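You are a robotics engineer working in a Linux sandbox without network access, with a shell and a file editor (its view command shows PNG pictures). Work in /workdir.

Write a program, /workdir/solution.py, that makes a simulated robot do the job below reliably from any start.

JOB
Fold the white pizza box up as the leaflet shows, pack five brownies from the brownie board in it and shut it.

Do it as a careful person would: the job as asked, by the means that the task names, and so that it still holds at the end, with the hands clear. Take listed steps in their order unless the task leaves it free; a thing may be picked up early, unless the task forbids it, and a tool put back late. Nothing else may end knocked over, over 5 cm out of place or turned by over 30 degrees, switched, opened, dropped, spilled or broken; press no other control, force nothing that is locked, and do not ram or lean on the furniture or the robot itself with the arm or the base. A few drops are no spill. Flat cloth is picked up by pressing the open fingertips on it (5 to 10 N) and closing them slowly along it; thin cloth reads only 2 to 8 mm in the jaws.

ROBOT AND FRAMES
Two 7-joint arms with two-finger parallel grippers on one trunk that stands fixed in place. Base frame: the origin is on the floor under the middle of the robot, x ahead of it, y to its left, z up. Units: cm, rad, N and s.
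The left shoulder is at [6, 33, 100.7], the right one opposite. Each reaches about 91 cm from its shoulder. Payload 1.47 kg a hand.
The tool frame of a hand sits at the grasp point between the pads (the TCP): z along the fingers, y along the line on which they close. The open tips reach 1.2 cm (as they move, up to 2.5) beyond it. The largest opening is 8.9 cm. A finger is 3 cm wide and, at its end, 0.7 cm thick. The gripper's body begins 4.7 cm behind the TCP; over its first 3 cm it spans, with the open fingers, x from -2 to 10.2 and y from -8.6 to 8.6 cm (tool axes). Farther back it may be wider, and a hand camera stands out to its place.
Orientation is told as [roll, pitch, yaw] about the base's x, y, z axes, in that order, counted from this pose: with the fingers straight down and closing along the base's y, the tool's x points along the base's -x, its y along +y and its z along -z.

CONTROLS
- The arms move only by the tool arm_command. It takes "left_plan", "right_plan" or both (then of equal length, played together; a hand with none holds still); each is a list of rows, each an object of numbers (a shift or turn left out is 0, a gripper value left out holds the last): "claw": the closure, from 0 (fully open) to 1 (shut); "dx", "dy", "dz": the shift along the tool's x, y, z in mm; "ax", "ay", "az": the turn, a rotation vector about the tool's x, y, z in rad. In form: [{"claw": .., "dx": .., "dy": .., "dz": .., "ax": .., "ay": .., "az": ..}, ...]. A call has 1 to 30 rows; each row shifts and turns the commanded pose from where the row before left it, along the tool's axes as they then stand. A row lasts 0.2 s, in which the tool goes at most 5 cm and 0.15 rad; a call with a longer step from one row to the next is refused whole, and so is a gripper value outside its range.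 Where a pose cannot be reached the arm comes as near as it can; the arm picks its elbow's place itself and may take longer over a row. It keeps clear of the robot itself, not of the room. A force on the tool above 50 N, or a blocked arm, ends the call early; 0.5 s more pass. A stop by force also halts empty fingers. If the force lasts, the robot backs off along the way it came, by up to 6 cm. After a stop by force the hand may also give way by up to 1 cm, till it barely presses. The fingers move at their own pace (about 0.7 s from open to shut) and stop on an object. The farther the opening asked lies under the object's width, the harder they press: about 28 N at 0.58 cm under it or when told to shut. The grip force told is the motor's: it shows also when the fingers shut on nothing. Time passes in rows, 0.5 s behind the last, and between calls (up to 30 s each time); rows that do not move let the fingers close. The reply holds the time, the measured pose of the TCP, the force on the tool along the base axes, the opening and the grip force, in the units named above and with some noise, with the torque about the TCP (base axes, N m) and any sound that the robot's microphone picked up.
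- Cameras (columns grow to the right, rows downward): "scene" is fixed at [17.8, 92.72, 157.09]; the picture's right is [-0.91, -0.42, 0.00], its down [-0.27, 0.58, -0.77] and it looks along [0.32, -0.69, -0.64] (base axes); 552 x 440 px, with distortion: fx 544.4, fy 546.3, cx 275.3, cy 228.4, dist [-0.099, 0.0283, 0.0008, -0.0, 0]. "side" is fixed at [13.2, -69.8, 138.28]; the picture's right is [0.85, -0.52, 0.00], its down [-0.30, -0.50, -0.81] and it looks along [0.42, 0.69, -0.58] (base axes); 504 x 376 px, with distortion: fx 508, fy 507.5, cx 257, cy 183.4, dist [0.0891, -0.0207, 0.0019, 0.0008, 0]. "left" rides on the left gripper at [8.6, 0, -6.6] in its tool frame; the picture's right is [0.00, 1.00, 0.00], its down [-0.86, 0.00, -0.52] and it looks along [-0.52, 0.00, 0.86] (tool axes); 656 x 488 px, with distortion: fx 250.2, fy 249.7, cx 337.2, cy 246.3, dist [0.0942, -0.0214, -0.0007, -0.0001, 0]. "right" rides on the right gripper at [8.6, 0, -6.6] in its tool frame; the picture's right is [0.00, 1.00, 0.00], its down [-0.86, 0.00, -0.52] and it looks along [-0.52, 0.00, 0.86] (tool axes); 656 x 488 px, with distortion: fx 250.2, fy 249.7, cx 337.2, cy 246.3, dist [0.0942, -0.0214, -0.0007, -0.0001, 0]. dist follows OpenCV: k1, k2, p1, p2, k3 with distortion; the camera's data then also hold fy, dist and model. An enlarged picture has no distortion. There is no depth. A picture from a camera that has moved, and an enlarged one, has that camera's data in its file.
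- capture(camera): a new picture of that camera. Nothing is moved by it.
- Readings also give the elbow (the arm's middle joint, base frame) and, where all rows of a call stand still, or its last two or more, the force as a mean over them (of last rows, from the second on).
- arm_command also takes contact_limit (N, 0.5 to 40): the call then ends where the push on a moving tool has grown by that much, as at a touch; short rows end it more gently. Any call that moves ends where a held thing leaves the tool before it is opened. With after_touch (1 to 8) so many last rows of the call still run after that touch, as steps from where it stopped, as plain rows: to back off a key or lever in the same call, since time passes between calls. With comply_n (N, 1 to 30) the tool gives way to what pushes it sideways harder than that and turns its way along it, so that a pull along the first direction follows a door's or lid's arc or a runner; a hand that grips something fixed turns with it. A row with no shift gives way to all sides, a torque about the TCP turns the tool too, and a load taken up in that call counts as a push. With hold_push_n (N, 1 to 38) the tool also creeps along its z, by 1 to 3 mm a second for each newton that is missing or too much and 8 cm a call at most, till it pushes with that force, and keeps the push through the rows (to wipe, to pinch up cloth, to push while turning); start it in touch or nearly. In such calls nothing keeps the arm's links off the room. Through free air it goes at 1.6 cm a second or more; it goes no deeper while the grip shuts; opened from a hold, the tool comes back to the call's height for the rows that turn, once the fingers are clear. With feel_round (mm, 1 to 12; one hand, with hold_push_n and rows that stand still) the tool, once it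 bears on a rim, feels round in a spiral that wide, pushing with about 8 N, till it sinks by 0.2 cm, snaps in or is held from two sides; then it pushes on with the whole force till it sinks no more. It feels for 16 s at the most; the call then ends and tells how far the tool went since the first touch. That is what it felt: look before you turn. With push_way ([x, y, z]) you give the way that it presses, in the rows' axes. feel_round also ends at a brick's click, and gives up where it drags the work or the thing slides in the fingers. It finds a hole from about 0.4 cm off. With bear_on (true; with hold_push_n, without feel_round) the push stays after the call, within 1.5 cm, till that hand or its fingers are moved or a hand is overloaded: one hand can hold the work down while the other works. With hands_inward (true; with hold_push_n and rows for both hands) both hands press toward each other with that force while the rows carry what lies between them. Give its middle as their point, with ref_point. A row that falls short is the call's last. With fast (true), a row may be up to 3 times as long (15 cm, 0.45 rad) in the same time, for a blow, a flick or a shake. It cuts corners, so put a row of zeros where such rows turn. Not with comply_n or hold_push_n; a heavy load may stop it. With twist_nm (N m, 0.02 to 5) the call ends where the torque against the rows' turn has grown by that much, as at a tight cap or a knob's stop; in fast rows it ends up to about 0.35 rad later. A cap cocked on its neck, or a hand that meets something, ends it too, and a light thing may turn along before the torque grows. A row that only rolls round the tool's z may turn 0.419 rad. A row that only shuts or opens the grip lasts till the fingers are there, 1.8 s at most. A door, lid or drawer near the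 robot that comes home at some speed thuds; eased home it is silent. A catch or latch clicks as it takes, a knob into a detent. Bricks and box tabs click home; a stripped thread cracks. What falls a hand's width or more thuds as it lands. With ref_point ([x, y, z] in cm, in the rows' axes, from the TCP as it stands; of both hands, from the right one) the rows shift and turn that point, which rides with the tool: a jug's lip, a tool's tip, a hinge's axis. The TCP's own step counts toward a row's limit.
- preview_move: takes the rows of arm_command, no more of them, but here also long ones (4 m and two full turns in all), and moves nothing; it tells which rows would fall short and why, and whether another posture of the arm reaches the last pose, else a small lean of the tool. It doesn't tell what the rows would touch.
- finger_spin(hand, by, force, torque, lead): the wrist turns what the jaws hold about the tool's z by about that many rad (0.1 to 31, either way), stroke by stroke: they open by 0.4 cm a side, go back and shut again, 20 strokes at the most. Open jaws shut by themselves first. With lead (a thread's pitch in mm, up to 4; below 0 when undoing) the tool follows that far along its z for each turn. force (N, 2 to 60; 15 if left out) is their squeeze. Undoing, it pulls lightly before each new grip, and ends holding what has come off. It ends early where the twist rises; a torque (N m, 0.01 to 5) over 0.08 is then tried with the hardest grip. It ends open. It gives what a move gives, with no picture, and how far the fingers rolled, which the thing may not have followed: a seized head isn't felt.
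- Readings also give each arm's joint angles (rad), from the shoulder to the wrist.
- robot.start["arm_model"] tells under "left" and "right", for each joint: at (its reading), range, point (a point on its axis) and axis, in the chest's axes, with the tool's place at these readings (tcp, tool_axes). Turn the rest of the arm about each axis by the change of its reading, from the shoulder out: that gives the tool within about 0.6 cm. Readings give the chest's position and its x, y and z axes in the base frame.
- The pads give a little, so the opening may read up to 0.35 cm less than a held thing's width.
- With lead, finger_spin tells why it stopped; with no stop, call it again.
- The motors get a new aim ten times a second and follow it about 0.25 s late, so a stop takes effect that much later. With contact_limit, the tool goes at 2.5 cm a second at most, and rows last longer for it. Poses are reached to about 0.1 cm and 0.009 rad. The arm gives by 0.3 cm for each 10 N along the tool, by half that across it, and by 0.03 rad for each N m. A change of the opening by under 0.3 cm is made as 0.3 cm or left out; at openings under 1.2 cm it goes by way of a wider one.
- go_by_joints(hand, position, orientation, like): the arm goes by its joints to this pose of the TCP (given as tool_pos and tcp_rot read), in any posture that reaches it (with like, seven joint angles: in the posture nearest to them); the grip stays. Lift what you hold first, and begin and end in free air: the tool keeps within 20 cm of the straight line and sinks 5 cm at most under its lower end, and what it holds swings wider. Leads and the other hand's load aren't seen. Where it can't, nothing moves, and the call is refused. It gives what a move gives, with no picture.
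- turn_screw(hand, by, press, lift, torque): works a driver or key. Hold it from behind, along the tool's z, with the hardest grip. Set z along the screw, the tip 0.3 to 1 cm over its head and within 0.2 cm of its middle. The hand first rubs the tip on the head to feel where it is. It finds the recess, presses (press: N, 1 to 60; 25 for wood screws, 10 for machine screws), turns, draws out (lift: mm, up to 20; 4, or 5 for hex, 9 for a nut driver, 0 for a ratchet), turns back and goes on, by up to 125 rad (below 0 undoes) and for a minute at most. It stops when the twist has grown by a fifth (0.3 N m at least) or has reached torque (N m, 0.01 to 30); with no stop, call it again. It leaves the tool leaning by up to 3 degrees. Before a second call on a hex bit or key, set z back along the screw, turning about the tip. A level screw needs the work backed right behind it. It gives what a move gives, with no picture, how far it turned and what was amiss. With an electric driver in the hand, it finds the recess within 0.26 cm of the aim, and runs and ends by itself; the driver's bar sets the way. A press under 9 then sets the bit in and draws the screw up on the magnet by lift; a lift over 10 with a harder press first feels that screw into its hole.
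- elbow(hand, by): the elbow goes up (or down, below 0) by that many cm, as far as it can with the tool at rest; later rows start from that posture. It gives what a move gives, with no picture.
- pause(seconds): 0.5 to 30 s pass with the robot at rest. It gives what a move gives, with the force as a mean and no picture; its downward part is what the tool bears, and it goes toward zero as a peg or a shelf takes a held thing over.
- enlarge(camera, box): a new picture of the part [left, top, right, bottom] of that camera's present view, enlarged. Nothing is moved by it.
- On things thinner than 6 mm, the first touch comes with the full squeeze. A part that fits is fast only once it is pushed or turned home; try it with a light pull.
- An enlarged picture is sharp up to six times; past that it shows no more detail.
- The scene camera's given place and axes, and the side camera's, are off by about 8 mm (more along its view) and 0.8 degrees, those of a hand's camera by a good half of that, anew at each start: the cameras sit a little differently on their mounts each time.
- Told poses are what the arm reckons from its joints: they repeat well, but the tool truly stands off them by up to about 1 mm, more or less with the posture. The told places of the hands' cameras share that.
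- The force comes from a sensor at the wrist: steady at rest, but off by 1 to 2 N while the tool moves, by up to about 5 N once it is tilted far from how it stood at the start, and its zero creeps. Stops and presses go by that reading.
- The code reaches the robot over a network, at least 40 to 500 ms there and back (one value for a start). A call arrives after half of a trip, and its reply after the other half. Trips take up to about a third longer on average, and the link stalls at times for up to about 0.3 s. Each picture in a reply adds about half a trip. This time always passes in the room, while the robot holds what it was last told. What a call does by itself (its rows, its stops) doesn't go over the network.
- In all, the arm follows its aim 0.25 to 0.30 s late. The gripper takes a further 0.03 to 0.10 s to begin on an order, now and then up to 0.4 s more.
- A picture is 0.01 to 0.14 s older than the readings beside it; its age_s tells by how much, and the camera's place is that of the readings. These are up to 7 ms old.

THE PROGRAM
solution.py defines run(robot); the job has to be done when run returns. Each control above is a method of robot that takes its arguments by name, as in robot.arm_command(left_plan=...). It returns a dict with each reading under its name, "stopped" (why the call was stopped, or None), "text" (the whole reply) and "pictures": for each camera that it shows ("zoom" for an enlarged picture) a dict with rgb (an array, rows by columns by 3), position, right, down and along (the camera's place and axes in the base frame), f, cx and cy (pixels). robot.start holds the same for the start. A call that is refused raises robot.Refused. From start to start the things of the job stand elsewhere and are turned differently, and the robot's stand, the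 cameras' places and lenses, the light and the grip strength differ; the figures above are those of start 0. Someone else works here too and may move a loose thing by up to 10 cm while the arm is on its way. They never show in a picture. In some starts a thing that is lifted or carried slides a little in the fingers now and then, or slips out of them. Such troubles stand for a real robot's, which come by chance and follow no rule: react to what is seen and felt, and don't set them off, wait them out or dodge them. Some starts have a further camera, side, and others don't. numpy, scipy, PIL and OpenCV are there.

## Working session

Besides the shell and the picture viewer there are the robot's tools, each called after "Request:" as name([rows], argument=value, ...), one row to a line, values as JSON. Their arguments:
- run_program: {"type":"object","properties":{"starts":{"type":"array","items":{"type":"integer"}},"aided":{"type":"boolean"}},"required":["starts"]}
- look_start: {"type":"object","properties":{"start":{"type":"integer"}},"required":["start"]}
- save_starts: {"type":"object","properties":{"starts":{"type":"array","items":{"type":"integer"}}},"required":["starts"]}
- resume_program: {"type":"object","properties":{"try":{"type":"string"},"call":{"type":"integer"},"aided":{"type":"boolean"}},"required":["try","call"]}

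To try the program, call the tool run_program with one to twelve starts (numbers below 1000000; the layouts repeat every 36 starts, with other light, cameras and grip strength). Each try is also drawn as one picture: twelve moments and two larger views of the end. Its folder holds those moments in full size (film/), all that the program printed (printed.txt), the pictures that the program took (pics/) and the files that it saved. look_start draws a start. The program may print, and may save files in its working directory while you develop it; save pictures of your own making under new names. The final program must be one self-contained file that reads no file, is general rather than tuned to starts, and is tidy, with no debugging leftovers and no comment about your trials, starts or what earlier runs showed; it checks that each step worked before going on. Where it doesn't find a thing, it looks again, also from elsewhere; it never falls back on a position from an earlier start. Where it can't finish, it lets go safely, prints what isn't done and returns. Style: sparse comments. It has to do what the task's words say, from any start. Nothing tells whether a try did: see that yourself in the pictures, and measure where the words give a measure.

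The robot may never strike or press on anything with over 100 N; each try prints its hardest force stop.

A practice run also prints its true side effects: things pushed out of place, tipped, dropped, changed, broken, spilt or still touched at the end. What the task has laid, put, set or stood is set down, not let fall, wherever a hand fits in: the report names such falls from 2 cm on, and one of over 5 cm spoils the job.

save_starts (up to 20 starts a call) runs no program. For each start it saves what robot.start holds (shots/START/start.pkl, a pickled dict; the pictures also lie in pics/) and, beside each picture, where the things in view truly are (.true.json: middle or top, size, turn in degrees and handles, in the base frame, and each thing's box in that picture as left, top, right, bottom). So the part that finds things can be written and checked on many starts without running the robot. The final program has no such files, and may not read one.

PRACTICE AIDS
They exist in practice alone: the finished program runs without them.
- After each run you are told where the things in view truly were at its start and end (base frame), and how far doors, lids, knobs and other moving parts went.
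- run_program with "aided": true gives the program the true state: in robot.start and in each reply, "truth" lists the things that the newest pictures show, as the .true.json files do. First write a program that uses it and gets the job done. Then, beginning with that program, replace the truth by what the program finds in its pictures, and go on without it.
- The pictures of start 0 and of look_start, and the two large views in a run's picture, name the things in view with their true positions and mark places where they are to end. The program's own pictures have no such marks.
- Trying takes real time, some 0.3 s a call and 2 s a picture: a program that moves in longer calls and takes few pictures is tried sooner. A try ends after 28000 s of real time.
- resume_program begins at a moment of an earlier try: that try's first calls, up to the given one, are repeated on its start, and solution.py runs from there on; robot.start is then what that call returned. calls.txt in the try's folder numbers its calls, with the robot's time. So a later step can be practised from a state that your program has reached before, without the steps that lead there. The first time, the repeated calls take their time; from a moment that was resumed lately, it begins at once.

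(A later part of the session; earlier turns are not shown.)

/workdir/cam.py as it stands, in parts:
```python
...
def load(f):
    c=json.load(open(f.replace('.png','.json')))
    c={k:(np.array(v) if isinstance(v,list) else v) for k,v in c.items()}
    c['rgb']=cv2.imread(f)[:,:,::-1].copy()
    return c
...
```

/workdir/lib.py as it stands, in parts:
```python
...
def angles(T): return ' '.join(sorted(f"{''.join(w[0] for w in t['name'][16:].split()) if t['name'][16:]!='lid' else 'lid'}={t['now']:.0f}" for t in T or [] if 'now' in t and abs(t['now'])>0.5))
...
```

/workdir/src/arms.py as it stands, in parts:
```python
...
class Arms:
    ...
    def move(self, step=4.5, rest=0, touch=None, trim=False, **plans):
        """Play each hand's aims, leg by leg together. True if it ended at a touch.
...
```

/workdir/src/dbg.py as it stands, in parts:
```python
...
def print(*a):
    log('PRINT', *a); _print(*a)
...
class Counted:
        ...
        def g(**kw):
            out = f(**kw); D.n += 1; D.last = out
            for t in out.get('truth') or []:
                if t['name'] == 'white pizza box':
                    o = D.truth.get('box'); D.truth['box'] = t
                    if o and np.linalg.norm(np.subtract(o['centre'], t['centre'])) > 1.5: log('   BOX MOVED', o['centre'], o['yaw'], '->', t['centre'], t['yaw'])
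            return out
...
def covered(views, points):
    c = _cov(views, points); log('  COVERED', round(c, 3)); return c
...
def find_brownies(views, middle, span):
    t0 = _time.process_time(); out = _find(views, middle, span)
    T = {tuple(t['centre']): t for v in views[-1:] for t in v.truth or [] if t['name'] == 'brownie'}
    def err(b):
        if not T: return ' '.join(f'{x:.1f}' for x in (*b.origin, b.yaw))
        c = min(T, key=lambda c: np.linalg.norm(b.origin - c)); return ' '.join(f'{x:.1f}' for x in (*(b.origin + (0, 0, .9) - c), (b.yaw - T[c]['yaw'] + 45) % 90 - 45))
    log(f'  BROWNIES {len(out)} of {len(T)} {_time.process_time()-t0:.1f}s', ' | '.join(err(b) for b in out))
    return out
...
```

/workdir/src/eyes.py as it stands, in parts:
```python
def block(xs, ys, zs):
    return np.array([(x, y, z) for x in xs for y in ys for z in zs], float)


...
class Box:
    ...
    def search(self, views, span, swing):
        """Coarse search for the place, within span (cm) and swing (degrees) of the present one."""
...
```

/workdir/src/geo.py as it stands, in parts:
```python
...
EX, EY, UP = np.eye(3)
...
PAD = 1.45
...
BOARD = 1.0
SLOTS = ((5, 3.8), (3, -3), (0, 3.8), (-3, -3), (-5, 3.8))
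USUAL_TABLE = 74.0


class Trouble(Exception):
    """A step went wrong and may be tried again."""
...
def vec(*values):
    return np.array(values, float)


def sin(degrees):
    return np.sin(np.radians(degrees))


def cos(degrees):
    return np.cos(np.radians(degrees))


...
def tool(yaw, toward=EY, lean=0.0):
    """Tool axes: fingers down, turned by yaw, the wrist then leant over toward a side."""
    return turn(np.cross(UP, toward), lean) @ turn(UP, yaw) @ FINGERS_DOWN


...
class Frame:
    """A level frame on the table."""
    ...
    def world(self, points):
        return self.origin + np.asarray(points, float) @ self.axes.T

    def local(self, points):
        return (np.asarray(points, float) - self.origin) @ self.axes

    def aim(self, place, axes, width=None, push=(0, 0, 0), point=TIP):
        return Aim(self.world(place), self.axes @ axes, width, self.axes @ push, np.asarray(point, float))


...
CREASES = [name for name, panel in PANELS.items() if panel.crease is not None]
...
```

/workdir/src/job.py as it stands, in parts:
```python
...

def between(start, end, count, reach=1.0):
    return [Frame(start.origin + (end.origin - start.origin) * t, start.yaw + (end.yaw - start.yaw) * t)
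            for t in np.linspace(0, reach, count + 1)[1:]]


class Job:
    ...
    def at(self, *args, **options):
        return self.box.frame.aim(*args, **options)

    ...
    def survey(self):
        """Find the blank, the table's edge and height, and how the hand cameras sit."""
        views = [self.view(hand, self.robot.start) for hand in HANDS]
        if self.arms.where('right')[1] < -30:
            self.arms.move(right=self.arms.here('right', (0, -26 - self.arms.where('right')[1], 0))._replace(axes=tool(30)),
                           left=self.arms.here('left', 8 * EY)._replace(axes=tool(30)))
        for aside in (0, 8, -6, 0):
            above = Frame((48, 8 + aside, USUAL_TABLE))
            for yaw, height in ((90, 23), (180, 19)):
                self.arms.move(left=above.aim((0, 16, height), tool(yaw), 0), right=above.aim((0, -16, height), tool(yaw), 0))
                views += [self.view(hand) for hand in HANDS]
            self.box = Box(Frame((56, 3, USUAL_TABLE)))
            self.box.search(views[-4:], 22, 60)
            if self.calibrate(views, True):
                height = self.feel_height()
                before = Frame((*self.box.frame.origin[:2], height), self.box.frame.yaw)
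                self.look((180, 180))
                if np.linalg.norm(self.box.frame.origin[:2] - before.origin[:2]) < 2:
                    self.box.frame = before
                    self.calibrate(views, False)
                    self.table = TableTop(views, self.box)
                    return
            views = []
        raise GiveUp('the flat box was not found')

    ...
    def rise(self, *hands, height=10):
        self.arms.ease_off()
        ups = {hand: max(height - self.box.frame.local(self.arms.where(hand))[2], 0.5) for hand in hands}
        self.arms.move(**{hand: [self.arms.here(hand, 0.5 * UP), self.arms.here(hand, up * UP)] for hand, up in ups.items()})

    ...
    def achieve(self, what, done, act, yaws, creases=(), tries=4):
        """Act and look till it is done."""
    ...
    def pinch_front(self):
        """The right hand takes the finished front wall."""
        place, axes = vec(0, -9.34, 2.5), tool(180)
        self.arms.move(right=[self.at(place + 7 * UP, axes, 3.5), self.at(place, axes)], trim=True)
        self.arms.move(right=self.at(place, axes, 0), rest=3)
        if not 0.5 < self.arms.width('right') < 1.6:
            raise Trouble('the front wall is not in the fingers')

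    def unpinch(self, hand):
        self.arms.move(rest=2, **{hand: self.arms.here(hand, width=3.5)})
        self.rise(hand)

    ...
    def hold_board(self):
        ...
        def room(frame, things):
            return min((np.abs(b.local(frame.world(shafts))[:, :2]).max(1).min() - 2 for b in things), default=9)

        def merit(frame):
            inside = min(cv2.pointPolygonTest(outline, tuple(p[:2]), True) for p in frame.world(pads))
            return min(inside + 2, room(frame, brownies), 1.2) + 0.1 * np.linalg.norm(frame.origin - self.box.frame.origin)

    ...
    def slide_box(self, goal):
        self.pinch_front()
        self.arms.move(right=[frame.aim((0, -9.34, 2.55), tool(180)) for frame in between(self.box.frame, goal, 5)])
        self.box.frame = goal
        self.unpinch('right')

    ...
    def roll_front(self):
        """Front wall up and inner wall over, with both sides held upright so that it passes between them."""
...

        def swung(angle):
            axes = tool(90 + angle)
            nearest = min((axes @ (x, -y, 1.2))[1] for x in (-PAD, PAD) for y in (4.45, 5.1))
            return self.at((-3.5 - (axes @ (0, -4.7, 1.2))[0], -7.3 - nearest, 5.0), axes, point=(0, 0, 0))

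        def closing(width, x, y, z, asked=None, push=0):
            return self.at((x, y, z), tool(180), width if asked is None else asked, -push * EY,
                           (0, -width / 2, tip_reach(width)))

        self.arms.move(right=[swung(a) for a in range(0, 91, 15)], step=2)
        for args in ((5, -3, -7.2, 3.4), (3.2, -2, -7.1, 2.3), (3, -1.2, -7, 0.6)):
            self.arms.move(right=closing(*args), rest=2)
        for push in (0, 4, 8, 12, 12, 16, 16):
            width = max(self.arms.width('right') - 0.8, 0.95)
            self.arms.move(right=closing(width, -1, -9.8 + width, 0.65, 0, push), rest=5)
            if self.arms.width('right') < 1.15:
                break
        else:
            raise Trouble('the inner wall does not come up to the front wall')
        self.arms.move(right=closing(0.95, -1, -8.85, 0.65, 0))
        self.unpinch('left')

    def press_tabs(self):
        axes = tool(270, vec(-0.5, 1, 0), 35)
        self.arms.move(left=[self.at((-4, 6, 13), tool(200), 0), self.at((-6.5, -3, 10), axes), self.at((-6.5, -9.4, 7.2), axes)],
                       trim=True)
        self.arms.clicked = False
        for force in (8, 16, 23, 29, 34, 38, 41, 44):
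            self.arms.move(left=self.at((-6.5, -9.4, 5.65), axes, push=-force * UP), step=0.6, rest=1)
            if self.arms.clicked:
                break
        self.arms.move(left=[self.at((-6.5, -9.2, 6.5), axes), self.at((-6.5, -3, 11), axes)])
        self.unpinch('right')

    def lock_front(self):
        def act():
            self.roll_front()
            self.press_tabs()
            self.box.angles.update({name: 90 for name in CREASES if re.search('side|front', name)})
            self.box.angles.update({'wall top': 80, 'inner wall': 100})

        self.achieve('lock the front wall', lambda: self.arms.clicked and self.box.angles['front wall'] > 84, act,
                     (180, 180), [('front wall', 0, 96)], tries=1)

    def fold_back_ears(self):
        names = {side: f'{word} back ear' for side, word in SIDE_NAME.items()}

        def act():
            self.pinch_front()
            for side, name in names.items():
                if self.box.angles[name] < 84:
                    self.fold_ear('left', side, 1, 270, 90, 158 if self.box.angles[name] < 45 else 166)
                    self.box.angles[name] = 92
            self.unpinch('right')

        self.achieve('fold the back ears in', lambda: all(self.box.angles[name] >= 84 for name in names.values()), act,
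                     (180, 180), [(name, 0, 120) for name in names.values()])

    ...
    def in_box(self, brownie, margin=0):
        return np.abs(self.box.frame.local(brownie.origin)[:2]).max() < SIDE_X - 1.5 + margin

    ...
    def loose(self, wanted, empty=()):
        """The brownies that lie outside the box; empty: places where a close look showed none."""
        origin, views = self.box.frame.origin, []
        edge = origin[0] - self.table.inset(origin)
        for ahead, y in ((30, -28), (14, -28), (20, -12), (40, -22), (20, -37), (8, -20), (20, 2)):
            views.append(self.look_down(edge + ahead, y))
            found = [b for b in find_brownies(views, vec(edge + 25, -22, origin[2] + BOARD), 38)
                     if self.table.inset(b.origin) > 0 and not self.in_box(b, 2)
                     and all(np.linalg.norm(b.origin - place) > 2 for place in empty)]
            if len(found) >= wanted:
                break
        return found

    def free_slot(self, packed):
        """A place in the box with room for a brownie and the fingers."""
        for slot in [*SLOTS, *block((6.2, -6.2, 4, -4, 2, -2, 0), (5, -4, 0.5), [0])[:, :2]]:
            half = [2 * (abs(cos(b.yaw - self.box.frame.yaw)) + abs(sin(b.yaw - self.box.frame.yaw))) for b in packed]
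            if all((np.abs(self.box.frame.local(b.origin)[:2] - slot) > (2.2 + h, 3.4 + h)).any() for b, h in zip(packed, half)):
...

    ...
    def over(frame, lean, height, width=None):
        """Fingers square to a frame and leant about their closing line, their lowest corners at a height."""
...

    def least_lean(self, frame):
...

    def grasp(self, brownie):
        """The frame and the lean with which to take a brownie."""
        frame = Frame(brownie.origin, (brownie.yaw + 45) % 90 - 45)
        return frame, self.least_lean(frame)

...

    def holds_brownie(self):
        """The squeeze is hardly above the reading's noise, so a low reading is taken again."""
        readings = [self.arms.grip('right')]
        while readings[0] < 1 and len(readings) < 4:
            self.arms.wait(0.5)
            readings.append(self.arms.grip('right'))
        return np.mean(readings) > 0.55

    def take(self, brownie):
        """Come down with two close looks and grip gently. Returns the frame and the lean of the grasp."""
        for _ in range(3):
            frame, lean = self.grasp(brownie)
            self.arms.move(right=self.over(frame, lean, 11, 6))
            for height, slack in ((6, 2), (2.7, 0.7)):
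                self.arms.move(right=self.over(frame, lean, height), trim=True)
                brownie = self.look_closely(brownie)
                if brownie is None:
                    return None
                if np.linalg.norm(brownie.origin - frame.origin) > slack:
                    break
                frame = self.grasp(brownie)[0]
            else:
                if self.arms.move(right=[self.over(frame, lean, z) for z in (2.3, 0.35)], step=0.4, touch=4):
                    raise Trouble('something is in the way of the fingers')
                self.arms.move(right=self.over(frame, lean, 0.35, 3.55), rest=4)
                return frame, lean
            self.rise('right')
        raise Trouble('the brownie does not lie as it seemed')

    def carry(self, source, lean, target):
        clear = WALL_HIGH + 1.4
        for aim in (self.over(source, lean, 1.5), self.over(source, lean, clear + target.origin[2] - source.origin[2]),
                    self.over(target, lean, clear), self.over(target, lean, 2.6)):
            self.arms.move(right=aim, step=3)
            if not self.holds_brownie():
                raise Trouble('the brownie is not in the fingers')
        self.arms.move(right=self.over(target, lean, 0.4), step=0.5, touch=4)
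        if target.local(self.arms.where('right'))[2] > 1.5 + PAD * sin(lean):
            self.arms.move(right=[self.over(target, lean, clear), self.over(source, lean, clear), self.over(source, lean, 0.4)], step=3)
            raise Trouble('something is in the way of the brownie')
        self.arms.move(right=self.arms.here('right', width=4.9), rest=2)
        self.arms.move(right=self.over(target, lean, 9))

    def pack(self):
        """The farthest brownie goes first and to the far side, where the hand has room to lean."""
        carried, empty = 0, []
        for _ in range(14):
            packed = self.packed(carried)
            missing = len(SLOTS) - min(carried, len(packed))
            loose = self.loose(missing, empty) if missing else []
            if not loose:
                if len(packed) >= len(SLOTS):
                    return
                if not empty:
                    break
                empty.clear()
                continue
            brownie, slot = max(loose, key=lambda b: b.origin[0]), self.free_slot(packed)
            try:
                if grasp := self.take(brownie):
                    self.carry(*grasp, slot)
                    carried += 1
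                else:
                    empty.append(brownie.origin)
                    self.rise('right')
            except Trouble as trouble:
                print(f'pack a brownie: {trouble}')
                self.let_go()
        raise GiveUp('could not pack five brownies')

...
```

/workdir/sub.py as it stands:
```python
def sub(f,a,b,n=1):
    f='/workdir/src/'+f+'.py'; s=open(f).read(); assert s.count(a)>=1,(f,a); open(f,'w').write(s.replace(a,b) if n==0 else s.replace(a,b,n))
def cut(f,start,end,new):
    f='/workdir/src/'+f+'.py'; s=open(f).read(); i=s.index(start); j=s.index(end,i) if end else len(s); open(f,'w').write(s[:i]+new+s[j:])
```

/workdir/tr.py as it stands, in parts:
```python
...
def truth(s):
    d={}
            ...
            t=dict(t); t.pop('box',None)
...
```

```bash
cd /workdir && cat tr.py; python3 - <<'E'
import json,glob,numpy as np,sys
sys.path.insert(0,'/workdir')
from tr import truth
for s in range(36):
    try: T=truth(s)
    except Exception as e: print(s,e); continue
    break
print(type(T), list(T)[:30] if isinstance(T,dict) else T[:3])
E
./T 073 44 14 | head -70 | cut -c1-170
```

```text
import json,glob
def truth(s):
    d={}
    for f in sorted(glob.glob(f'shots/{s}/pics/*.true.json')):
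        for t in json.load(open(f))['things']:
            t=dict(t); t.pop('box',None)
            d[(t['name'],tuple(t.get('centre',t.get('top',[]))))]=t
    return list(d.values())
<class 'list'> [{'name': 'white pizza box', 'centre': [52.9, -4.7, 74.2], 'size': [18.3, 19.3, 0.3], 'yaw': -4.0, 'tilt': 0, 'foot_top_z': [74.0, 74.3]}, {'name': 'brownie', 'centre': [63.2, -29.9, 76.1], 'size': [4.0, 4.0, 1.8], 'yaw': 69.0, 'tilt': 1, 'foot_top_z': [75.2, 77.1]}, {'name': 'white pizza box inside', 'top': [53.0, -4.6, 74.3], 'size': [15.6, 15.6], 'yaw': -4.0}]
== 14 pack five brownies call 246 robot 500s real 947s
[247] 503 r(1.24 -1.92 20.00) F(-0 -0 0) w0.00 bw=19  Er[20,-24,125,0.5,0.4,0.1]
  LOOK True 136/159 0.2s at [49.35  0.85 73.97] -0.1 true ([49.3, 0.9, 74.1], 0.0) bw=17 fbe=89 ffe=90 fs=90 fW=95 flap=51 fw=88 iw=91!96 lid=1 nbe=91 nfe=90 ns=89 nW=94 
  BROWNIES 0 of 5 0.0s 
[249] 506 r(13.17 -28.60 19.98) F(-0 0 0) w0.00   Er[15,-32,129,0.2,0.1,-0.1]
  BROWNIES 4 of 5 0.2s 0.1 -0.1 -0.0 0.0 | 0.1 0.0 -0.0 0.7 | 0.1 0.1 -0.0 2.8 | 0.1 -0.1 -0.0 -0.0
[251] 509 r(2.04 -28.77 19.93) F(0 0 0) w0.00  
  BROWNIES 5 of 5 0.5s 0.1 -0.1 -0.0 0.0 | 0.1 0.0 -0.0 0.7 | 0.1 0.1 -0.0 2.8 | -0.0 0.0 -0.0 -1.0 | 0.1 -0.1 -0.0 -0.0
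[253] 512 r(20.68 -30.84 12.07) F(-0 -0 0) w6.01   Er[28,-31,120,0.1,0.7,-0.1]
[254] 514 r(20.68 -30.83 7.07) F(0 -0 0) w6.01  
  COVERED 0.944
  BROWNIES 3 of 5 0.2s 0.1 -0.0 -0.0 -0.7 | 0.1 -0.2 -0.0 0.3 | -0.1 -0.1 -0.0 2.8
[256] 516 r(20.60 -30.87 3.64) F(0 0 0) w6.01  
  COVERED 0.912
  BROWNIES 1 of 5 0.2s 0.1 0.1 -0.0 -2.2
[258] 518 r(20.63 -30.87 10.00) F(-0 -0 0) w6.01  
[259] 520 r(12.68 -33.54 12.00) F(0 0 0) w6.01   Er[22,-32,126,0.1,0.4,-0.1]
[260] 521 r(12.77 -33.55 6.96) F(0 -0 0) w6.01  
  COVERED 0.917
  BROWNIES 4 of 5 0.2s 0.0 -0.1 -0.0 -0.6 | 0.0 -0.0 -0.0 0.5 | 0.0 -0.2 -0.0 0.3 | 0.1 -0.0 -0.0 -0.4
[262] 523 r(12.53 -33.63 3.68) F(0 0 0) w6.01  
  COVERED 0.8
  BROWNIES 3 of 5 0.2s -0.1 -0.1 -0.0 -0.2 | -0.1 -0.0 -0.0 -1.1 | 0.1 0.0 -0.0 -1.3
[264] 526 r(12.43 -33.71 1.32) F(-0 0 -0) w6.01  
[265] 528 r(12.45 -33.70 1.37) F(0 0 1) w3.59 g2.0  
[266] 529 r(12.39 -33.66 2.47) F(-0 0 -1) w3.59 g2.1  
[267] 530 r(12.36 -33.65 6.84) F(-0 -0 -1) w3.59 g2.1  
[268] 534 r(4.92 3.77 6.86) F(-0 -0 -1) w3.59 g2.1   Er[23,-20,122,0.7,0.6,-0.0]
[269] 535 r(4.90 3.82 2.87) F(-0 -0 -0) w3.59 g2.2  
[270] 537 r(4.95 3.80 0.71) F(-0 0 -0) w3.59 g2.2  
[271] 538 r(4.95 3.81 0.73) F(-0 0 -0) w4.88  
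[272] 539 r(4.85 3.72 9.36) F(-0 -0 -1) w4.88  
[273] 541 r(1.23 -1.99 20.04) F(-0 -0 -1) w0.00   Er[20,-24,125,0.6,0.4,-0.0]
  LOOK True 136/155 0.1s at [49.34  0.86 73.97] -0.1 true ([49.3, 0.9, 74.1], 0.0) bw=17 fbe=89 ffe=90 fs=90 fW=95 flap=51 fw=88 iw=91!96 lid=1 nbe=91 nfe=90 ns=89 nW=94 
  BROWNIES 1 of 5 0.1s 0.1 -0.1 -0.0 2.7
[275] 544 r(13.18 -28.78 20.01) F(-1 -0 0) w0.00   Er[15,-31,129,0.3,0.1,-0.2]
  BROWNIES 4 of 5 0.2s 0.1 0.1 -0.0 1.7 | 0.6 -0.9 0.7 -0.9 | 0.1 -0.1 -0.0 0.6 | 0.1 -0.1 -0.0 1.1
[277] 546 r(1.99 -28.90 20.07) F(0 0 0) w0.00  
  BROWNIES 5 of 5 0.7s 0.1 0.1 -0.0 1.7 | 0.6 -0.9 0.7 -0.9 | 0.1 -0.1 -0.0 0.6 | 0.0 0.0 -0.0 -1.0 | 0.1 -0.1 -0.0 1.1
[279] 549 r(18.38 -24.10 12.04) F(-0 -0 -0) w6.01   Er[26,-28,122,0.3,0.6,-0.2]
[280] 551 r(18.36 -24.08 7.05) F(-0 0 -0) w6.01  
  COVERED 0.944
  BROWNIES 2 of 5 0.1s 0.1 -0.1 -0.0 0.8 | 0.1 -0.1 -0.0 1.7
[282] 553 r(18.32 -24.00 3.69) F(-0 -0 0) w6.01  
  COVERED 0.824
  BROWNIES 2 of 5 0.1s 0.1 -0.1 -0.0 1.2 | 0.0 -0.1 -0.0 1.7
[284] 555 r(18.25 -23.99 2.40) F(0 0 -0) w6.01  stopped in row 5 (right hand): the force on the tool changed by as much as was asked; the 
PRINT pack a brownie: something is in the way of the fingers
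[285] 557 l(3.35 17.16 16.84) F(-0 0 -0) w0.00 r(18.25 -23.98 2.41) F(0 0 0) w7.53  
[286] 560 l(3.41 17.14 17.28) F(-0 0 -0) w0.00 r(18.22 -23.97 13.94) F(-0 0 0) w7.53  
[287] 563 r(1.23 -2.13 20.08) F(0 0 -0) w0.00   Er[20,-24,125,0.6,0.4,-0.1]
  LOOK True 137/158 0.2s at [49.32  0.89 73.97] -0.1 true ([49.3, 0.9, 74.1], 0.0) bw=17 fbe=89 ffe=90 fs=90 fW=95 flap=51 fw=88 iw=90!96 lid=1 nbe=91 nfe=90 ns=89 nW=94 
  BROWNIES 1 of 5 0.1s 0.4 -0.2 -0.0 -4.5
[289] 566 r(13.24 -28.98 20.06) F(-0 0 -0) w0.00   Er[15,-31,129,0.3,0.1,-0.2]
  BROWNIES 4 of 5 0.2s 0.0 0.0 -0.0 -0.5 | 0.1 -0.1 -0.0 0.7 | 0.7 -1.0 0.7 -0.7 | -0.0 -0.1 -0.0 0.0
[291] 568 r(2.00 -28.99 20.08) F(-0 -0 0) w0.00  
  BROWNIES 5 of 5 0.6s 0.0 0.0 -0.0 -0.5 | 0.1 -0.1 -0.0 1.2 | 0.1 -0.1 -0.0 0.7 | 0.7 -1.0 0.7 -0.7 | -0.0 -0.1 -0.0 0.0
[293] 572 r(18.29 -24.11 12.11) F(-0 0 0) w6.01   Er[26,-28,122,0.3,0.6,-0.2]
[294] 573 r(18.23 -24.08 7.04) F(0 0 0) w6.01  
  COVERED 0.944
  BROWNIES 2 of 5 0.1s 0.1 -0.0 -0.0 0.8 | 0.0 -0.0 -0.0 -2.3
[296] 575 r(18.36 -24.00 3.71) F(0 0 -0) w6.01  
  COVERED 0.8
  BROWNIES 2 of 5 0.1s 0.1 0.0 -0.0 -1.3 | 0.0 -0.1 -0.0 1.0
[298] 578 r(18.31 -24.08 2.33) F(-1 -0 1) w6.04  stopped in row 7 (right hand): the force on the tool changed by as much as was asked; the 
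PRINT pack a brownie: something is in the way of the fingers
[299] 579 l(3.42 17.12 17.28) F(-0 0 -0) w0.00 r(18.32 -24.08 2.35) F(-0 -0 0) w7.53  
[300] 582 l(3.52 17.15 17.67) F(-0 0 -0) w0.00 r(18.33 -24.11 13.83) F(-0 -0 0) w7.53  
[301] 584 r(1.22 -2.04 19.91) F(-1 -0 0) w0.00   Er[20,-23,125,0.6,0.4,-0.1]
  LOOK True 134/162 0.2s at [49.35  0.88 73.97] -0.1 true ([49.3, 0.9, 74.1], 0.0) bw=17 fbe=89 ffe=90 fs=90 fW=95 flap=51 fw=88 iw=90!96 lid=1 nbe=90 nfe=90 ns=88 nW=94 
```

```bash
cd /workdir && python3 - <<'E'
import json,glob,numpy as np,sys
sys.path.insert(0,'/workdir')
from tr import truth
allx=[];gaps=[]
for s in range(36):
    T=truth(s)
    B=[t for t in T if t['name']=='brownie']
    bd=[t for t in T if 'board' in t['name']]
    P=np.array([b['centre'][:2] for b in B])
    r=np.linalg.norm(P-(6,-33),axis=1)
    d=np.linalg.norm(P[:,None]-P[None],axis=2)+99*np.eye(len(P))
    print(s,len(B),'board',bd and (bd[0]['centre'][:2],bd[0]['yaw'],bd[0]['size']),'r',np.sort(r).round().astype(int),'mind',d.min().round(1),'yaw',[int((b['yaw']+45)%90-45) for b in B])
    allx+=list(r)
allx=np.array(allx); print(np.percentile(allx,[10,50,70,80,90,100]))
E
```

```text
0 5 board ([53.9, -29.4], 64.0, [15.0, 26.0, 1.0]) r [41 46 50 54 57] mind 7.2 yaw [-21, -30, -26, -28, -23]
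1 5 board ([62.0, -27.4], -77.0, [15.0, 26.0, 1.0]) r [47 49 56 57 65] mind 7.4 yaw [10, 13, 19, 16, 11]
2 5 board [] r [55 60 64 68 71] mind 7.4 yaw [-25, -28, -34, -31, -33]
3 5 board [] r [46 54 55 63 63] mind 7.3 yaw [13, 16, 7, 9, 11]
4 5 board [] r [36 44 45 53 53] mind 7.4 yaw [-5, -7, 2, -3, -1]
5 5 board ([64.3, -33.2], -103.0, [15.0, 26.0, 1.0]) r [49 51 58 59 67] mind 7.3 yaw [-13, -10, -15, -16, -7]
6 5 board ([55.4, -28.2], -88.0, [15.0, 26.0, 1.0]) r [41 42 50 50 58] mind 7.4 yaw [-2, 2, 0, 5, 7]
7 5 board [] r [47 48 56 56 64] mind 7.4 yaw [17, 10, 15, 8, 12]
8 5 board ([60.6, -29.3], 108.0, [15.0, 26.0, 1.0]) r [47 54 56 62 64] mind 7.4 yaw [16, 18, 21, 23, 14]
9 5 board ([49.0, -33.7], -177.0, [15.0, 26.0, 1.0]) r [39 40 44 47 47] mind 7.4 yaw [6, 3, 9, 1, 0]
10 5 board ([55.4, -30.3], -103.0, [15.0, 26.0, 1.0]) r [40 43 49 51 58] mind 7.4 yaw [-16, -13, -15, -10, -7]
11 5 board [] r [59 66 69 75 77] mind 7.4 yaw [-16, -19, -23, -21, -14]
12 5 board ([54.9, -25.9], -104.0, [15.0, 26.0, 1.0]) r [40 43 48 51 57] mind 7.3 yaw [-11, -18, -9, -16, -14]
13 5 board ([72.7, -28.2], 71.0, [15.0, 26.0, 1.0]) r [59 66 69 74 76] mind 7.4 yaw [-19, -21, -17, -23, -14]
14 5 board [] r [49 52 57 59 66] mind 7.3 yaw [-23, -26, -25, -17, -20]
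15 5 board [] r [56 56 65 65 73] mind 7.4 yaw [2, -2, 0, 7, 5]
16 5 board ([52.5, -31.0], -81.0, [15.0, 26.0, 1.0]) r [38 39 46 47 55] mind 7.4 yaw [7, 9, 14, 5, 11]
17 5 board ([66.3, -20.5], -91.0, [15.0, 26.0, 1.0]) r [53 54 61 62 70] mind 7.4 yaw [5, -3, 2, -1, -4]
18 5 board [] r [53 56 61 64 71] mind 7.3 yaw [-19, -17, -13, -10, -15]
19 5 board ([63.4, -21.1], 106.0, [15.0, 26.0, 1.0]) r [50 58 59 67 67] mind 7.4 yaw [18, 14, 21, 16, 12]
20 5 board [] r [61 62 70 70 78] mind 7.2 yaw [-3, -8, -9, -5, 0]
21 5 board ([65.8, -29.6], -116.0, [15.0, 26.0, 1.0]) r [51 55 58 62 67] mind 7.3 yaw [-21, -30, -28, -26, -23]
22 5 board ([59.9, -28.0], 111.0, [15.0, 26.0, 1.0]) r [46 53 55 62 63] mind 7.4 yaw [26, 23, 17, 19, 21]
23 5 board [] r [53 60 62 68 70] mind 7.4 yaw [25, 22, 20, 18, 27]
24 5 board [] r [42 50 51 58 59] mind 7.4 yaw [7, 15, 6, 10, 12]
25 5 board [] r [54 55 63 64 71] mind 7.3 yaw [9, 16, 11, 13, 18]
26 5 board [] r [57 59 65 67 74] mind 7.3 yaw [9, 11, 16, 14, 7]
27 5 board [] r [65 66 73 74 82] mind 7.3 yaw [-19, -10, -18, -15, -13]
28 5 board [] r [50 55 59 63 66] mind 7.4 yaw [-22, -31, -24, -29, -27]
29 5 board [] r [50 56 56 61 65] mind 7.4 yaw [44, -41, -44, -39, 42]
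30 5 board ([55.6, -24.3], -109.0, [15.0, 26.0, 1.0]) r [41 45 49 52 58] mind 7.4 yaw [-23, -21, -16, -19, -14]
31 5 board ([52.6, -26.8], -98.0, [15.0, 26.0, 1.0]) r [38 40 46 48 55] mind 7.4 yaw [-8, -11, -6, -3, -12]
32 5 board ([64.2, -31.1], -90.0, [15.0, 26.0, 1.0]) r [50 50 58 58 67] mind 7.4 yaw [6, 0, 3, -2, -3]
33 5 board ([57.4, -34.1], -108.0, [15.0, 26.0, 1.0]) r [42 45 51 53 60] mind 7.4 yaw [-15, -20, -13, -18, -22]
34 5 board [] r [49 58 58 66 67] mind 7.4 yaw [-4, -3, 5, -1, 2]
35 5 board ([51.5, -38.2], -72.0, [15.0, 26.0, 1.0]) r [37 40 44 48 54] mind 7.4 yaw [18, 15, 16, 21, 24]
[43.38916266 56.08314417 61.77806705 64.83908169 68.5150861  81.83520025]
```

```bash
cd /workdir && for d in runs/07*; do awk -v d=$d '/^== /{st=$2} /BOX MOVED/{ if (st!=1 && st!=8) print d, st, $0}' $d/log.txt; done | cut -c1-160; ls runs/073_start44; grep -il "someone" runs/07*/* 2>/dev/null | head; cat runs/073_start44/calls.txt | head -5
```

```text
calls.txt
film
film.png
log.txt
pics
printed.txt
snap_000l.png
snap_000r.png
snap_004l.png
snap_005r.png
snap_007l.png
snap_008r.png
snap_014l.png
snap_015r.png
snap_017r.png
snap_019r.png
snap_021r.png
snap_030l.png
snap_031r.png
snap_036l.png
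snap_037r.png
snap_050l.png
snap_051r.png
snap_071l.png
snap_072r.png
snap_082l.png
snap_083r.png
snap_093l.png
snap_094r.png
snap_113l.png
snap_114r.png
snap_146l.png
snap_147r.png
snap_154l.png
snap_155r.png
snap_169l.png
snap_170r.png
snap_191l.png
snap_192r.png
snap_207l.png
snap_208r.png
snap_231l.png
snap_232r.png
snap_245l.png
snap_246r.png
snap_248r.png
snap_250r.png
snap_252r.png
snap_255r.png
snap_257r.png
snap_261r.png
snap_263r.png
snap_274r.png
snap_276r.png
snap_278r.png
snap_281r.png
snap_283r.png
snap_288r.png
snap_290r.png
snap_292r.png
snap_295r.png
snap_297r.png
snap_302r.png
snap_304r.png
snap_306r.png
snap_309r.png
snap_311r.png
snap_316r.png
snap_318r.png
snap_320r.png
snap_323r.png
snap_325r.png
snap_330r.png
snap_332r.png
snap_334r.png
snap_337r.png
snap_339r.png
snap_344r.png
snap_346r.png
snap_348r.png
snap_351r.png
snap_353r.png
snap_358r.png
snap_360r.png
snap_362r.png
snap_365r.png
snap_367r.png
snap_372r.png
snap_374r.png
snap_376r.png
snap_379r.png
snap_381r.png
snap_386r.png
snap_388r.png
snap_390r.png
snap_393r.png
snap_395r.png
snap_400r.png
snap_402r.png
snap_404r.png
snap_407r.png
snap_409r.png
snap_414r.png
snap_416r.png
snap_418r.png
snap_421r.png
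snap_423r.png
snap_428r.png
snap_430r.png
snap_432r.png
snap_435r.png
snap_437r.png
snap_442r.png
snap_445r.png
snap_447r.png
snap_450r.png
snap_452r.png
solution.py
state.pkl
views.pkl
1 7.1 s arm_command
2 10.5 s arm_command
3 13.0 s arm_command
4 13.3 s capture
5 13.7 s capture
```

```bash
cd /workdir && cat > /tmp/e.py <<'E'
import sys; sys.path.insert(0,'/workdir')
from sub import *
cut('job','    def grasp(self, brownie):','    def holds_brownie','''    def finger_room(self, frame, lean, others):
        """How far fingers that are open round a brownie stay from the other ones and from the box."""
        points = frame.world(block((-PAD - 1.5 * sin(lean), 0, PAD), (-4.2, -3, 3, 4.2), [0]))
        return min(distance(self.box.frame, points) - 10, *[distance(b, points) - 2 for b in others], 9)

    def grasp(self, brownie, others):
        """The frame and the lean with which to take a brownie: crosswise if only that leaves the fingers room."""
        frames = [Frame(brownie.origin, (brownie.yaw + 45) % 90 - 45 + quarter) for quarter in (0, 90, -90)]
        grasps = [(frame, self.least_lean(frame)) for frame in frames]
        return next((g for g in grasps if g[1] < 45 and self.finger_room(*g, others) > 0.2), grasps[0])

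    def look_closely(self, brownie):
        """The loose brownies that the right camera shows from close above one, the nearest first."""
        view = self.view('right')
        ring = brownie.world([(3.6 * cos(a), 3.6 * sin(a), 0) for a in range(0, 360, 10)])
        level = self.box.frame.origin[2] + BOARD * (covered([view], ring) > 0.3)
        near = [b for b in find_brownies([view], vec(*brownie.origin[:2], level), 14) if not self.in_box(b, 2)]
        return sorted(near, key=lambda b: apart(b, brownie))

    def nudge(self, frame, lean, others):
        """Slide a brownie, with a light touch on its top, to where the fingers have room."""
        shifts = sorted(block(np.arange(-4.5, 1.1, 0.5), np.arange(-3, 3.1, 0.5), [0]), key=np.linalg.norm)
        for goal in (Frame(frame.world(shift), frame.yaw) for shift in shifts):
            if self.finger_room(goal, lean, others) > 0.6 and all(apart(goal, b) > min(apart(frame, b), 5.5) for b in others):
                break
        else:
            raise Trouble('the brownie is hemmed in')
        self.arms.move(right=self.over(frame, lean, 2.7, 0), rest=3)
        self.arms.move(right=[self.over(frame, lean, 1.5), self.over(goal, lean, 1.5), self.over(goal, lean, 2.7)], step=0.3)
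        return goal

''')
cut('job','    def take(self, brownie):','    def carry','''    def take(self, brownie, others):
        """Come down with two close looks and grip gently. Returns the frame and the lean of the grasp."""
        for _ in range(5):
            frame, lean = self.grasp(brownie, others)
            self.arms.move(right=self.over(frame, lean, 11, 6))
            for height, slack in ((6, 2), (2.7, 0.7)):
                self.arms.move(right=self.over(frame, lean, height), trim=True)
                near = self.look_closely(brownie)
                if not near:
                    return None
                brownie, others = near[0], near[1:] + [b for b in others if all(apart(b, seen) > 3 for seen in near)]
                if apart(brownie, frame) > slack:
                    break
                frame = Frame(brownie.origin, frame.yaw + (brownie.yaw - frame.yaw + 45) % 90 - 45)
            else:
                if self.finger_room(frame, lean, others) < 0:
                    if self.finger_room(*self.grasp(brownie, others), others) < 0.2:
                        brownie = self.nudge(frame, lean, others)
                elif self.arms.move(right=[self.over(frame, lean, z) for z in (2.3, 0.35)], step=0.4, touch=4):
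                    others += [Frame(frame.world(side * 5 * EY), frame.yaw) for side in (-1, 1)]
                else:
                    self.arms.move(right=self.over(frame, lean, 0.35, 3.55), rest=4)
                    return frame, lean
            self.rise('right')
        raise Trouble('the fingers do not get round the brownie')

''')
sub('job','''            brownie, slot = max(loose, key=lambda b: b.origin[0]), self.free_slot(packed)
            try:
                if grasp := self.take(brownie):''','''            (*others, brownie), slot = sorted(loose, key=lambda b: b.origin[0]), self.free_slot(packed)
            try:
                if grasp := self.take(brownie, others):''')
sub('job','''def between(start''','''def apart(frame, other):
    return np.linalg.norm((frame.origin - other.origin)[:2])


def distance(frame, points):
    """Half the side of the largest square round a frame's origin that holds none of some points."""
    return np.abs(frame.local(points)[:, :2]).max(1).min()


def between(start''')
sub('job','''min((np.abs(b.local(frame.world(shafts))[:, :2]).max(1).min() - 2 for b in things), default=9)''','''min((distance(b, frame.world(shafts)) - 2 for b in things), default=9)''')
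sub('job','0.1 * np.linalg.norm(frame.origin - self.box.frame.origin)','0.1 * apart(frame, self.box.frame)')
sub('job','if np.linalg.norm(self.box.frame.origin[:2] - before.origin[:2]) < 2:','if apart(self.box.frame, before) < 2:')
sub('job','all(np.linalg.norm(b.origin - place) > 2 for place in empty)','all(apart(b, place) > 2 for place in empty)')
sub('job','empty.append(brownie.origin)','empty.append(brownie)')
# front lock
sub('job','''        place, axes = vec(0, -9.34, 2.5), tool(180)
''','''        place, axes = FRONT_GRIP, tool(180)
''')
sub('job','frame.aim((0, -9.34, 2.55), tool(180))','frame.aim(FRONT_GRIP + 0.05 * UP, tool(180))')
sub('geo','USUAL_TABLE = 74.0\n','FRONT_GRIP = np.array([1.2, -9.34, 2.5])\nUSUAL_TABLE = 74.0\n')
sub('job','''        self.arms.move(right=[swung(a) for a in range(0, 91, 15)], step=2)
        for args in ((5, -3, -7.2, 3.4), (3.2, -2, -7.1, 2.3), (3, -1.2, -7, 0.6)):''','''        self.arms.move(right=[swung(a) for a in range(0, 91, 15)] + [swung(90, -0.8)], step=2)
        for args in ((5, -0.6, -7.2, 3.4), (3.2, 0.3, -7.1, 2.3), (3, 1, -7, 0.6)):''')
sub('job','def swung(angle):','def swung(angle, x=-3.5):')
sub('job','''            nearest = min((axes @ (x, -y, 1.2))[1] for x in (-PAD, PAD) for y in (4.45, 5.1))
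            return self.at((-3.5 - (axes''','''            nearest = min((axes @ (side, -y, 1.2))[1] for side in (-PAD, PAD) for y in (4.45, 5.1))
            return self.at((x - (axes''')
sub('job','closing(width, -1, -9.8','closing(width, 1.2, -9.8')
sub('job','closing(0.95, -1, -8.85','closing(0.95, 1.2, -8.85')
cut('job','    def press_tabs(self):','    def fold_back_ears','''    def press_tabs(self):
        """The left hand presses on the wall's top, beside the right one that pinches it, till the tabs click."""
        axes, x = tool(270, vec(-0.5, 1, 0), 35), -6.8
        self.arms.move(left=[self.at((-4, 6, 13), tool(200), 0), self.at((x, -3, 10), axes)])
        self.arms.move(left=self.at((x, -9.4, 7.2), axes), step=1, trim=True)
        self.arms.clicked = False
        for force in (8, 16, 23, 29, 34, 38, 41, 44):
            self.arms.move(left=self.at((x, -9.4, 5.65), axes, push=-force * UP), step=0.6, rest=1)
            if self.arms.clicked:
                break
        self.arms.move(left=[self.at((x, -9.2, 6.5), axes), self.at((x, -3, 11), axes)])
        self.unpinch('right')

    def lock_front(self):
        def act():
            if self.box.angles['front wall'] > 75:
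                self.pinch_front()
            else:
                self.roll_front()
            self.box.angles.update({name: 90 for name in CREASES if re.search('side|front', name)})
            self.box.angles.update({'wall top': 80, 'inner wall': 100})
            self.press_tabs()

        self.arms.clicked = False
        self.achieve('lock the front wall', lambda: self.arms.clicked and self.box.angles['front wall'] > 84, act,
                     (180, 180), [('front wall', 0, 96)], tries=3)

''')
E
python3 /tmp/e.py && ./M from=073_start44:14 && grep -n "== 14" runs/073_start44/log.txt
```

```text
resume 073_start44 call 246
Tue Dec 29 08:17:06 2026
235:== 14 pack five brownies call 246 robot 500s real 947s
```

```bash
cd /workdir && python3 - <<'E'
import sys; sys.path.insert(0,'/workdir')
from sub import *
sub('job','''step=1, trim=True)
        self.arms.clicked = False
''','''step=1, trim=True)
''')
E
cat > src/patch.py <<'E'
_grasp = Job.grasp
def grasp(s, b, others):
    f = Frame(b.origin, (b.yaw + 45) % 90 - 45); return f, s.least_lean(f)
Job.grasp = grasp
E
./M from=073_start44:14 last=14
```

```text
resume 073_start44 call 246
Tue Dec 29 08:17:21 2026
```

Request:
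resume_program(try="073_start44", call=246, aided=true)

```text
start 44: the program ran to its end; ended at 678 s after 116 calls; force stops 0; side effects: none; picture: runs/074_start44/film.png
truly, at the start (base frame, cm): white pizza box middle [57.4, 0.9, 74.1], turned 27.0 degrees; brownie middle [69.8, -30.1, 75.9], turned 106.0 degrees; white pizza box inside top [57.4, 1.1, 74.3], turned 27.0 degrees; brownie middle [52.5, -31.9, 75.9], turned 108.0 degrees; brownie middle [59.5, -25.7, 75.9], turned 111.0 degrees; brownie middle [67.5, -23.1, 75.9], turned 113.0 degrees; brownie middle [61.8, -32.8, 75.9], turned 104.0 degrees; brownie board middle [60.6, -29.3, 74.5], turned 108.0 degrees; white pizza box left front ear middle [52.7, -15.3, 74.1], turned to -0.0 degrees (shut 90.0, open 0.0); white pizza box left back ear middle [41.5, 6.4, 74.1], turned to 0.0 degrees (shut 90.0, open 0.0); white pizza box left side middle [47.0, -4.4, 74.1], turned to 0.0 degrees (shut 90.0, open 0.0); white pizza box inner wall middle [65.7, -15.0, 74.1], turned to 0.0 degrees (shut 90.0, open 0.0); white pizza box left lid wing middle [36.8, 17.6, 74.1], turned to 0.0 degrees (shut 90.0, open 0.0); white pizza box back wall middle [51.8, 11.8, 74.1], turned to -0.0 degrees (shut 90.0, open 0.0); white pizza box wall top middle [64.4, -12.5, 74.1], turned to -0.0 degrees (shut 90.0, open 0.0); white pizza box front wall middle [63.1, -9.9, 74.1], turned to -0.0 degrees (shut 90.0, open 0.0)
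truly, at the end (base frame, cm): white pizza box middle [49.3, 0.9, 74.1], turned 0.0 degrees; brownie middle [54.3, 4.7, 75.2], turned 90.0 degrees; white pizza box inside top [49.3, 1.0, 74.3], turned 0.0 degrees; brownie middle [52.3, -2.1, 75.2], turned 90.0 degrees; brownie middle [49.4, 4.6, 75.2], turned 90.0 degrees; brownie middle [46.4, -2.1, 75.2], turned 90.0 degrees; brownie middle [44.4, 4.7, 75.2], turned 90.0 degrees; white pizza box right lid wing middle [58.0, 23.8, 80.6], turned to 94.3 degrees (shut 90.0, open 0.0); white pizza box lid middle [49.5, 24.1, 78.6], turned to -1.2 degrees (shut 90.0, open 0.0); white pizza box left lid wing middle [40.9, 23.9, 80.6], turned to 94.2 degrees (shut 90.0, open 0.0); white pizza box right back ear middle [55.7, 10.2, 76.7], turned to 88.6 degrees (shut 90.0, open 0.0); white pizza box wall top middle [49.3, -8.5, 79.3], turned to 82.9 degrees (shut 90.0, open 0.0); white pizza box lid flap middle [49.5, 33.6, 83.3], turned to 49.3 degrees (shut 90.0, open 0.0); white pizza box back wall middle [49.4, 13.0, 75.0], turned to 18.8 degrees (shut 90.0, open 0.0); white pizza box left back ear middle [43.0, 10.2, 76.8], turned to 89.9 degrees (shut 90.0, open 0.0); white pizza box inner wall middle [49.3, -8.1, 76.8], turned to 96.2 degrees (shut 90.0, open 0.0)
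truly, parts that move: white pizza box left front ear turns from 90 (shut) to 0 (open) degrees: -0 at the start, -17.5 to 146.4 on the way, 89.6 at the end; white pizza box left back ear turns from 90 (shut) to 0 (open) degrees: 0 at the start, -17.5 to 156.1 on the way, 89.9 at the end; white pizza box left side turns from 90 (shut) to 0 (open) degrees: 0 at the start, 0 to 142.5 on the way, 88.9 at the end; white pizza box inner wall turns from 90 (shut) to 0 (open) degrees: 0 at the start, -0.1 to 108.1 on the way, 96.2 at the end; white pizza box left lid wing turns from 90 (shut) to 0 (open) degrees: 0 at the start, 0 to 160.5 on the way, 94.2 at the end; white pizza box back wall turns from 90 (shut) to 0 (open) degrees: -0 at the start, -0.7 to 18.8 on the way, 18.8 at the end; white pizza box wall top turns from 90 (shut) to 0 (open) degrees: -0 at the start, -0 to 96.6 on the way, 82.9 at the end; white pizza box front wall turns from 90 (shut) to 0 (open) degrees: -0 at the start, -0 to 90.6 on the way, 89.5 at the end
```

```bash
cd /workdir && sed -n 24,62p runs/074_start44/log.txt | cut -c1-150; python3 - <<'E'
import pickle
f=open('/workdir/runs/074_start44/views.pkl','rb'); last=None
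while True:
    try: r=pickle.load(f)
    except EOFError: break
    if r[0]=='view':
        B=sorted((tuple(t['centre']),t['yaw'],t.get('tilt')) for t in r[7] or [] if t['name']=='brownie')
        if B!=last: print(r[1],B); last=B
E
```

```text
[264] 527 r(12.52 -33.55 1.48) F(-0 0 -0) w6.01  
[265] 529 r(12.54 -33.56 1.52) F(0 0 1) w3.59 g1.8  
[266] 530 r(12.57 -33.56 2.63) F(0 0 -0) w3.59 g1.8  
[267] 531 r(12.45 -33.59 6.85) F(-0 0 -1) w3.59 g2.2  
[268] 536 r(5.09 3.72 6.95) F(-0 0 -1) w3.59 g2.3 ffe=90 fw=90  Er[22,-19,121,0.7,0.6,-0.0]
[269] 538 r(5.02 3.85 3.08) F(0 0 -0) w3.59 g1.5 ns=89 
[270] 539 r(4.95 3.83 0.82) F(-0 0 -0) w3.59 g2.3  
[271] 541 r(4.95 3.84 0.96) F(-0 0 -0) w4.88  
[272] 543 r(4.95 3.83 9.36) F(-0 0 -0) w4.88  
[273] 544 r(1.29 -2.03 20.09) F(-0 0 -0) w0.00   Er[20,-24,125,0.6,0.4,-0.0]
  LOOK True 139/164 0.2s at [49.37  0.94 73.97] -0.1 true ([49.3, 0.9, 74.1], 0.0) bw=17 fbe=89 ffe=90 fs=90 fW=95 flap=51 fw=87 iw=91!96 lid=1 nbe=91
  BROWNIES 1 of 5 0.1s 0.2 -0.1 -0.0 -3.4
[275] 548 r(13.21 -28.84 20.01) F(-0 -0 -0) w0.00   Er[15,-31,129,0.3,0.1,-0.2]
  BROWNIES 4 of 5 0.2s 0.0 0.0 -0.0 1.1 | 0.6 -1.1 0.7 1.4 | 0.1 -0.2 -0.0 0.5 | 0.0 -0.1 -0.0 0.9
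[277] 551 r(2.05 -28.97 20.07) F(0 0 -0) w0.00  
  BROWNIES 5 of 5 0.7s 0.0 0.0 -0.0 1.1 | 0.6 -1.1 0.7 1.4 | 0.1 -0.2 -0.0 0.5 | 0.1 0.0 -0.0 -0.7 | 0.0 -0.1 -0.0 0.2
[279] 555 r(18.29 -24.07 12.17) F(-0 0 -0) w6.01   Er[26,-28,122,0.3,0.6,-0.2]
[280] 556 r(18.28 -24.12 7.19) F(-0 -0 -0) w6.01  
  COVERED 0.972
  BROWNIES 2 of 5 0.1s 0.1 -0.1 -0.0 2.4 | 0.1 -0.1 -0.0 1.3
[282] 558 r(18.24 -24.04 3.70) F(0 0 0) w6.01  
  COVERED 0.8
  BROWNIES 2 of 5 0.1s 0.1 -0.1 -0.0 3.1 | 0.0 -0.1 -0.0 1.8
[284] 561 r(18.26 -24.13 3.61) F(-0 0 0) w0.00  
[285] 565 r(17.77 -22.06 3.62) F(-0 0 -0) w0.00  
[286] 567 r(17.75 -22.09 9.93) F(-0 0 -1) w0.00  
[287] 568 r(17.78 -22.08 11.91) F(-0 -0 0) w6.01  
[288] 570 r(17.81 -22.08 6.89) F(-0 0 0) w6.01  
  COVERED 0.639
  BROWNIES 3 of 5 0.1s 0.1 0.1 -0.0 1.2 | 0.1 -0.1 -0.0 2.8 | 0.1 0.1 -0.0 5.6
[290] 572 r(17.73 -21.80 3.72) F(0 -0 -0) w6.01  
  COVERED 0.457
  BROWNIES 2 of 5 0.1s 0.1 0.0 -0.0 2.2 | 0.0 0.1 -0.0 0.7
[292] 574 r(17.66 -21.91 1.32) F(0 0 0) w6.01  
[293] 577 r(17.69 -21.91 1.38) F(0 0 1) w3.59 g2.3  
[294] 578 r(17.65 -21.92 2.45) F(-0 -0 -0) w3.59 g2.8  
[295] 579 r(17.67 -21.90 6.86) F(0 -0 -0) w3.59 g1.9  
[296] 582 r(2.97 -3.12 6.79) F(0 -0 -0) w3.59 g1.8 nfe=90  Er[20,-22,125,0.7,0.4,-0.2]
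[297] 583 r(3.00 -3.08 2.89) F(0 0 -0) w3.59 g1.8  
248r [((52.5, -31.9, 75.9), 108.0, 0), ((59.5, -25.7, 75.9), 111.0, 0), ((61.8, -32.8, 75.9), 104.0, 0), ((67.5, -23.1, 75.9), 113.0, 0), ((69.8, -30.1, 75.9), 106.0, 0)]
257r [((52.5, -31.9, 75.9), 108.0, 0), ((59.5, -25.7, 75.9), 111.0, 0), ((61.8, -32.8, 75.9), 104.0, 0), ((67.3, -28.5, 75.9), 106.0, 0), ((67.5, -23.1, 75.9), 113.0, 0)]
274r [((52.5, -31.9, 75.9), 108.0, 0), ((54.3, 4.7, 75.2), 90.0, 0), ((59.5, -25.7, 75.9), 111.0, 0), ((67.3, -28.5, 75.9), 106.0, 0), ((67.5, -23.1, 75.9), 113.0, 0)]
289r [((52.5, -31.9, 75.9), 108.0, 0), ((54.3, 4.7, 75.2), 90.0, 0), ((59.5, -25.7, 75.9), 111.0, 0), ((67.0, -21.0, 75.9), 113.0, 0), ((67.3, -28.5, 75.9), 106.0, 0)]
302r [((52.3, -2.1, 75.2), 90.0, 0), ((52.5, -31.9, 75.9), 108.0, 0), ((54.3, 4.7, 75.2), 90.0, 0), ((59.5, -25.7, 75.9), 111.0, 0), ((67.3, -28.5, 75.9), 106.0, 0)]
322r [((49.4, 4.6, 75.2), 90.0, 0), ((52.3, -2.1, 75.2), 90.0, 0), ((52.5, -31.9, 75.9), 108.0, 0), ((54.3, 4.7, 75.2), 90.0, 0), ((59.5, -25.7, 75.9), 111.0, 0)]
342r [((46.4, -2.1, 75.2), 90.0, 0), ((49.4, 4.6, 75.2), 90.0, 0), ((52.3, -2.1, 75.2), 90.0, 0), ((52.5, -31.9, 75.9), 108.0, 0), ((54.3, 4.7, 75.2), 90.0, 0)]
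362r [((44.4, 4.7, 75.2), 90.0, 0), ((46.4, -2.1, 75.2), 90.0, 0), ((49.4, 4.6, 75.2), 90.0, 0), ((52.3, -2.1, 75.2), 90.0, 0), ((54.3, 4.7, 75.2), 90.0, 0)]
```

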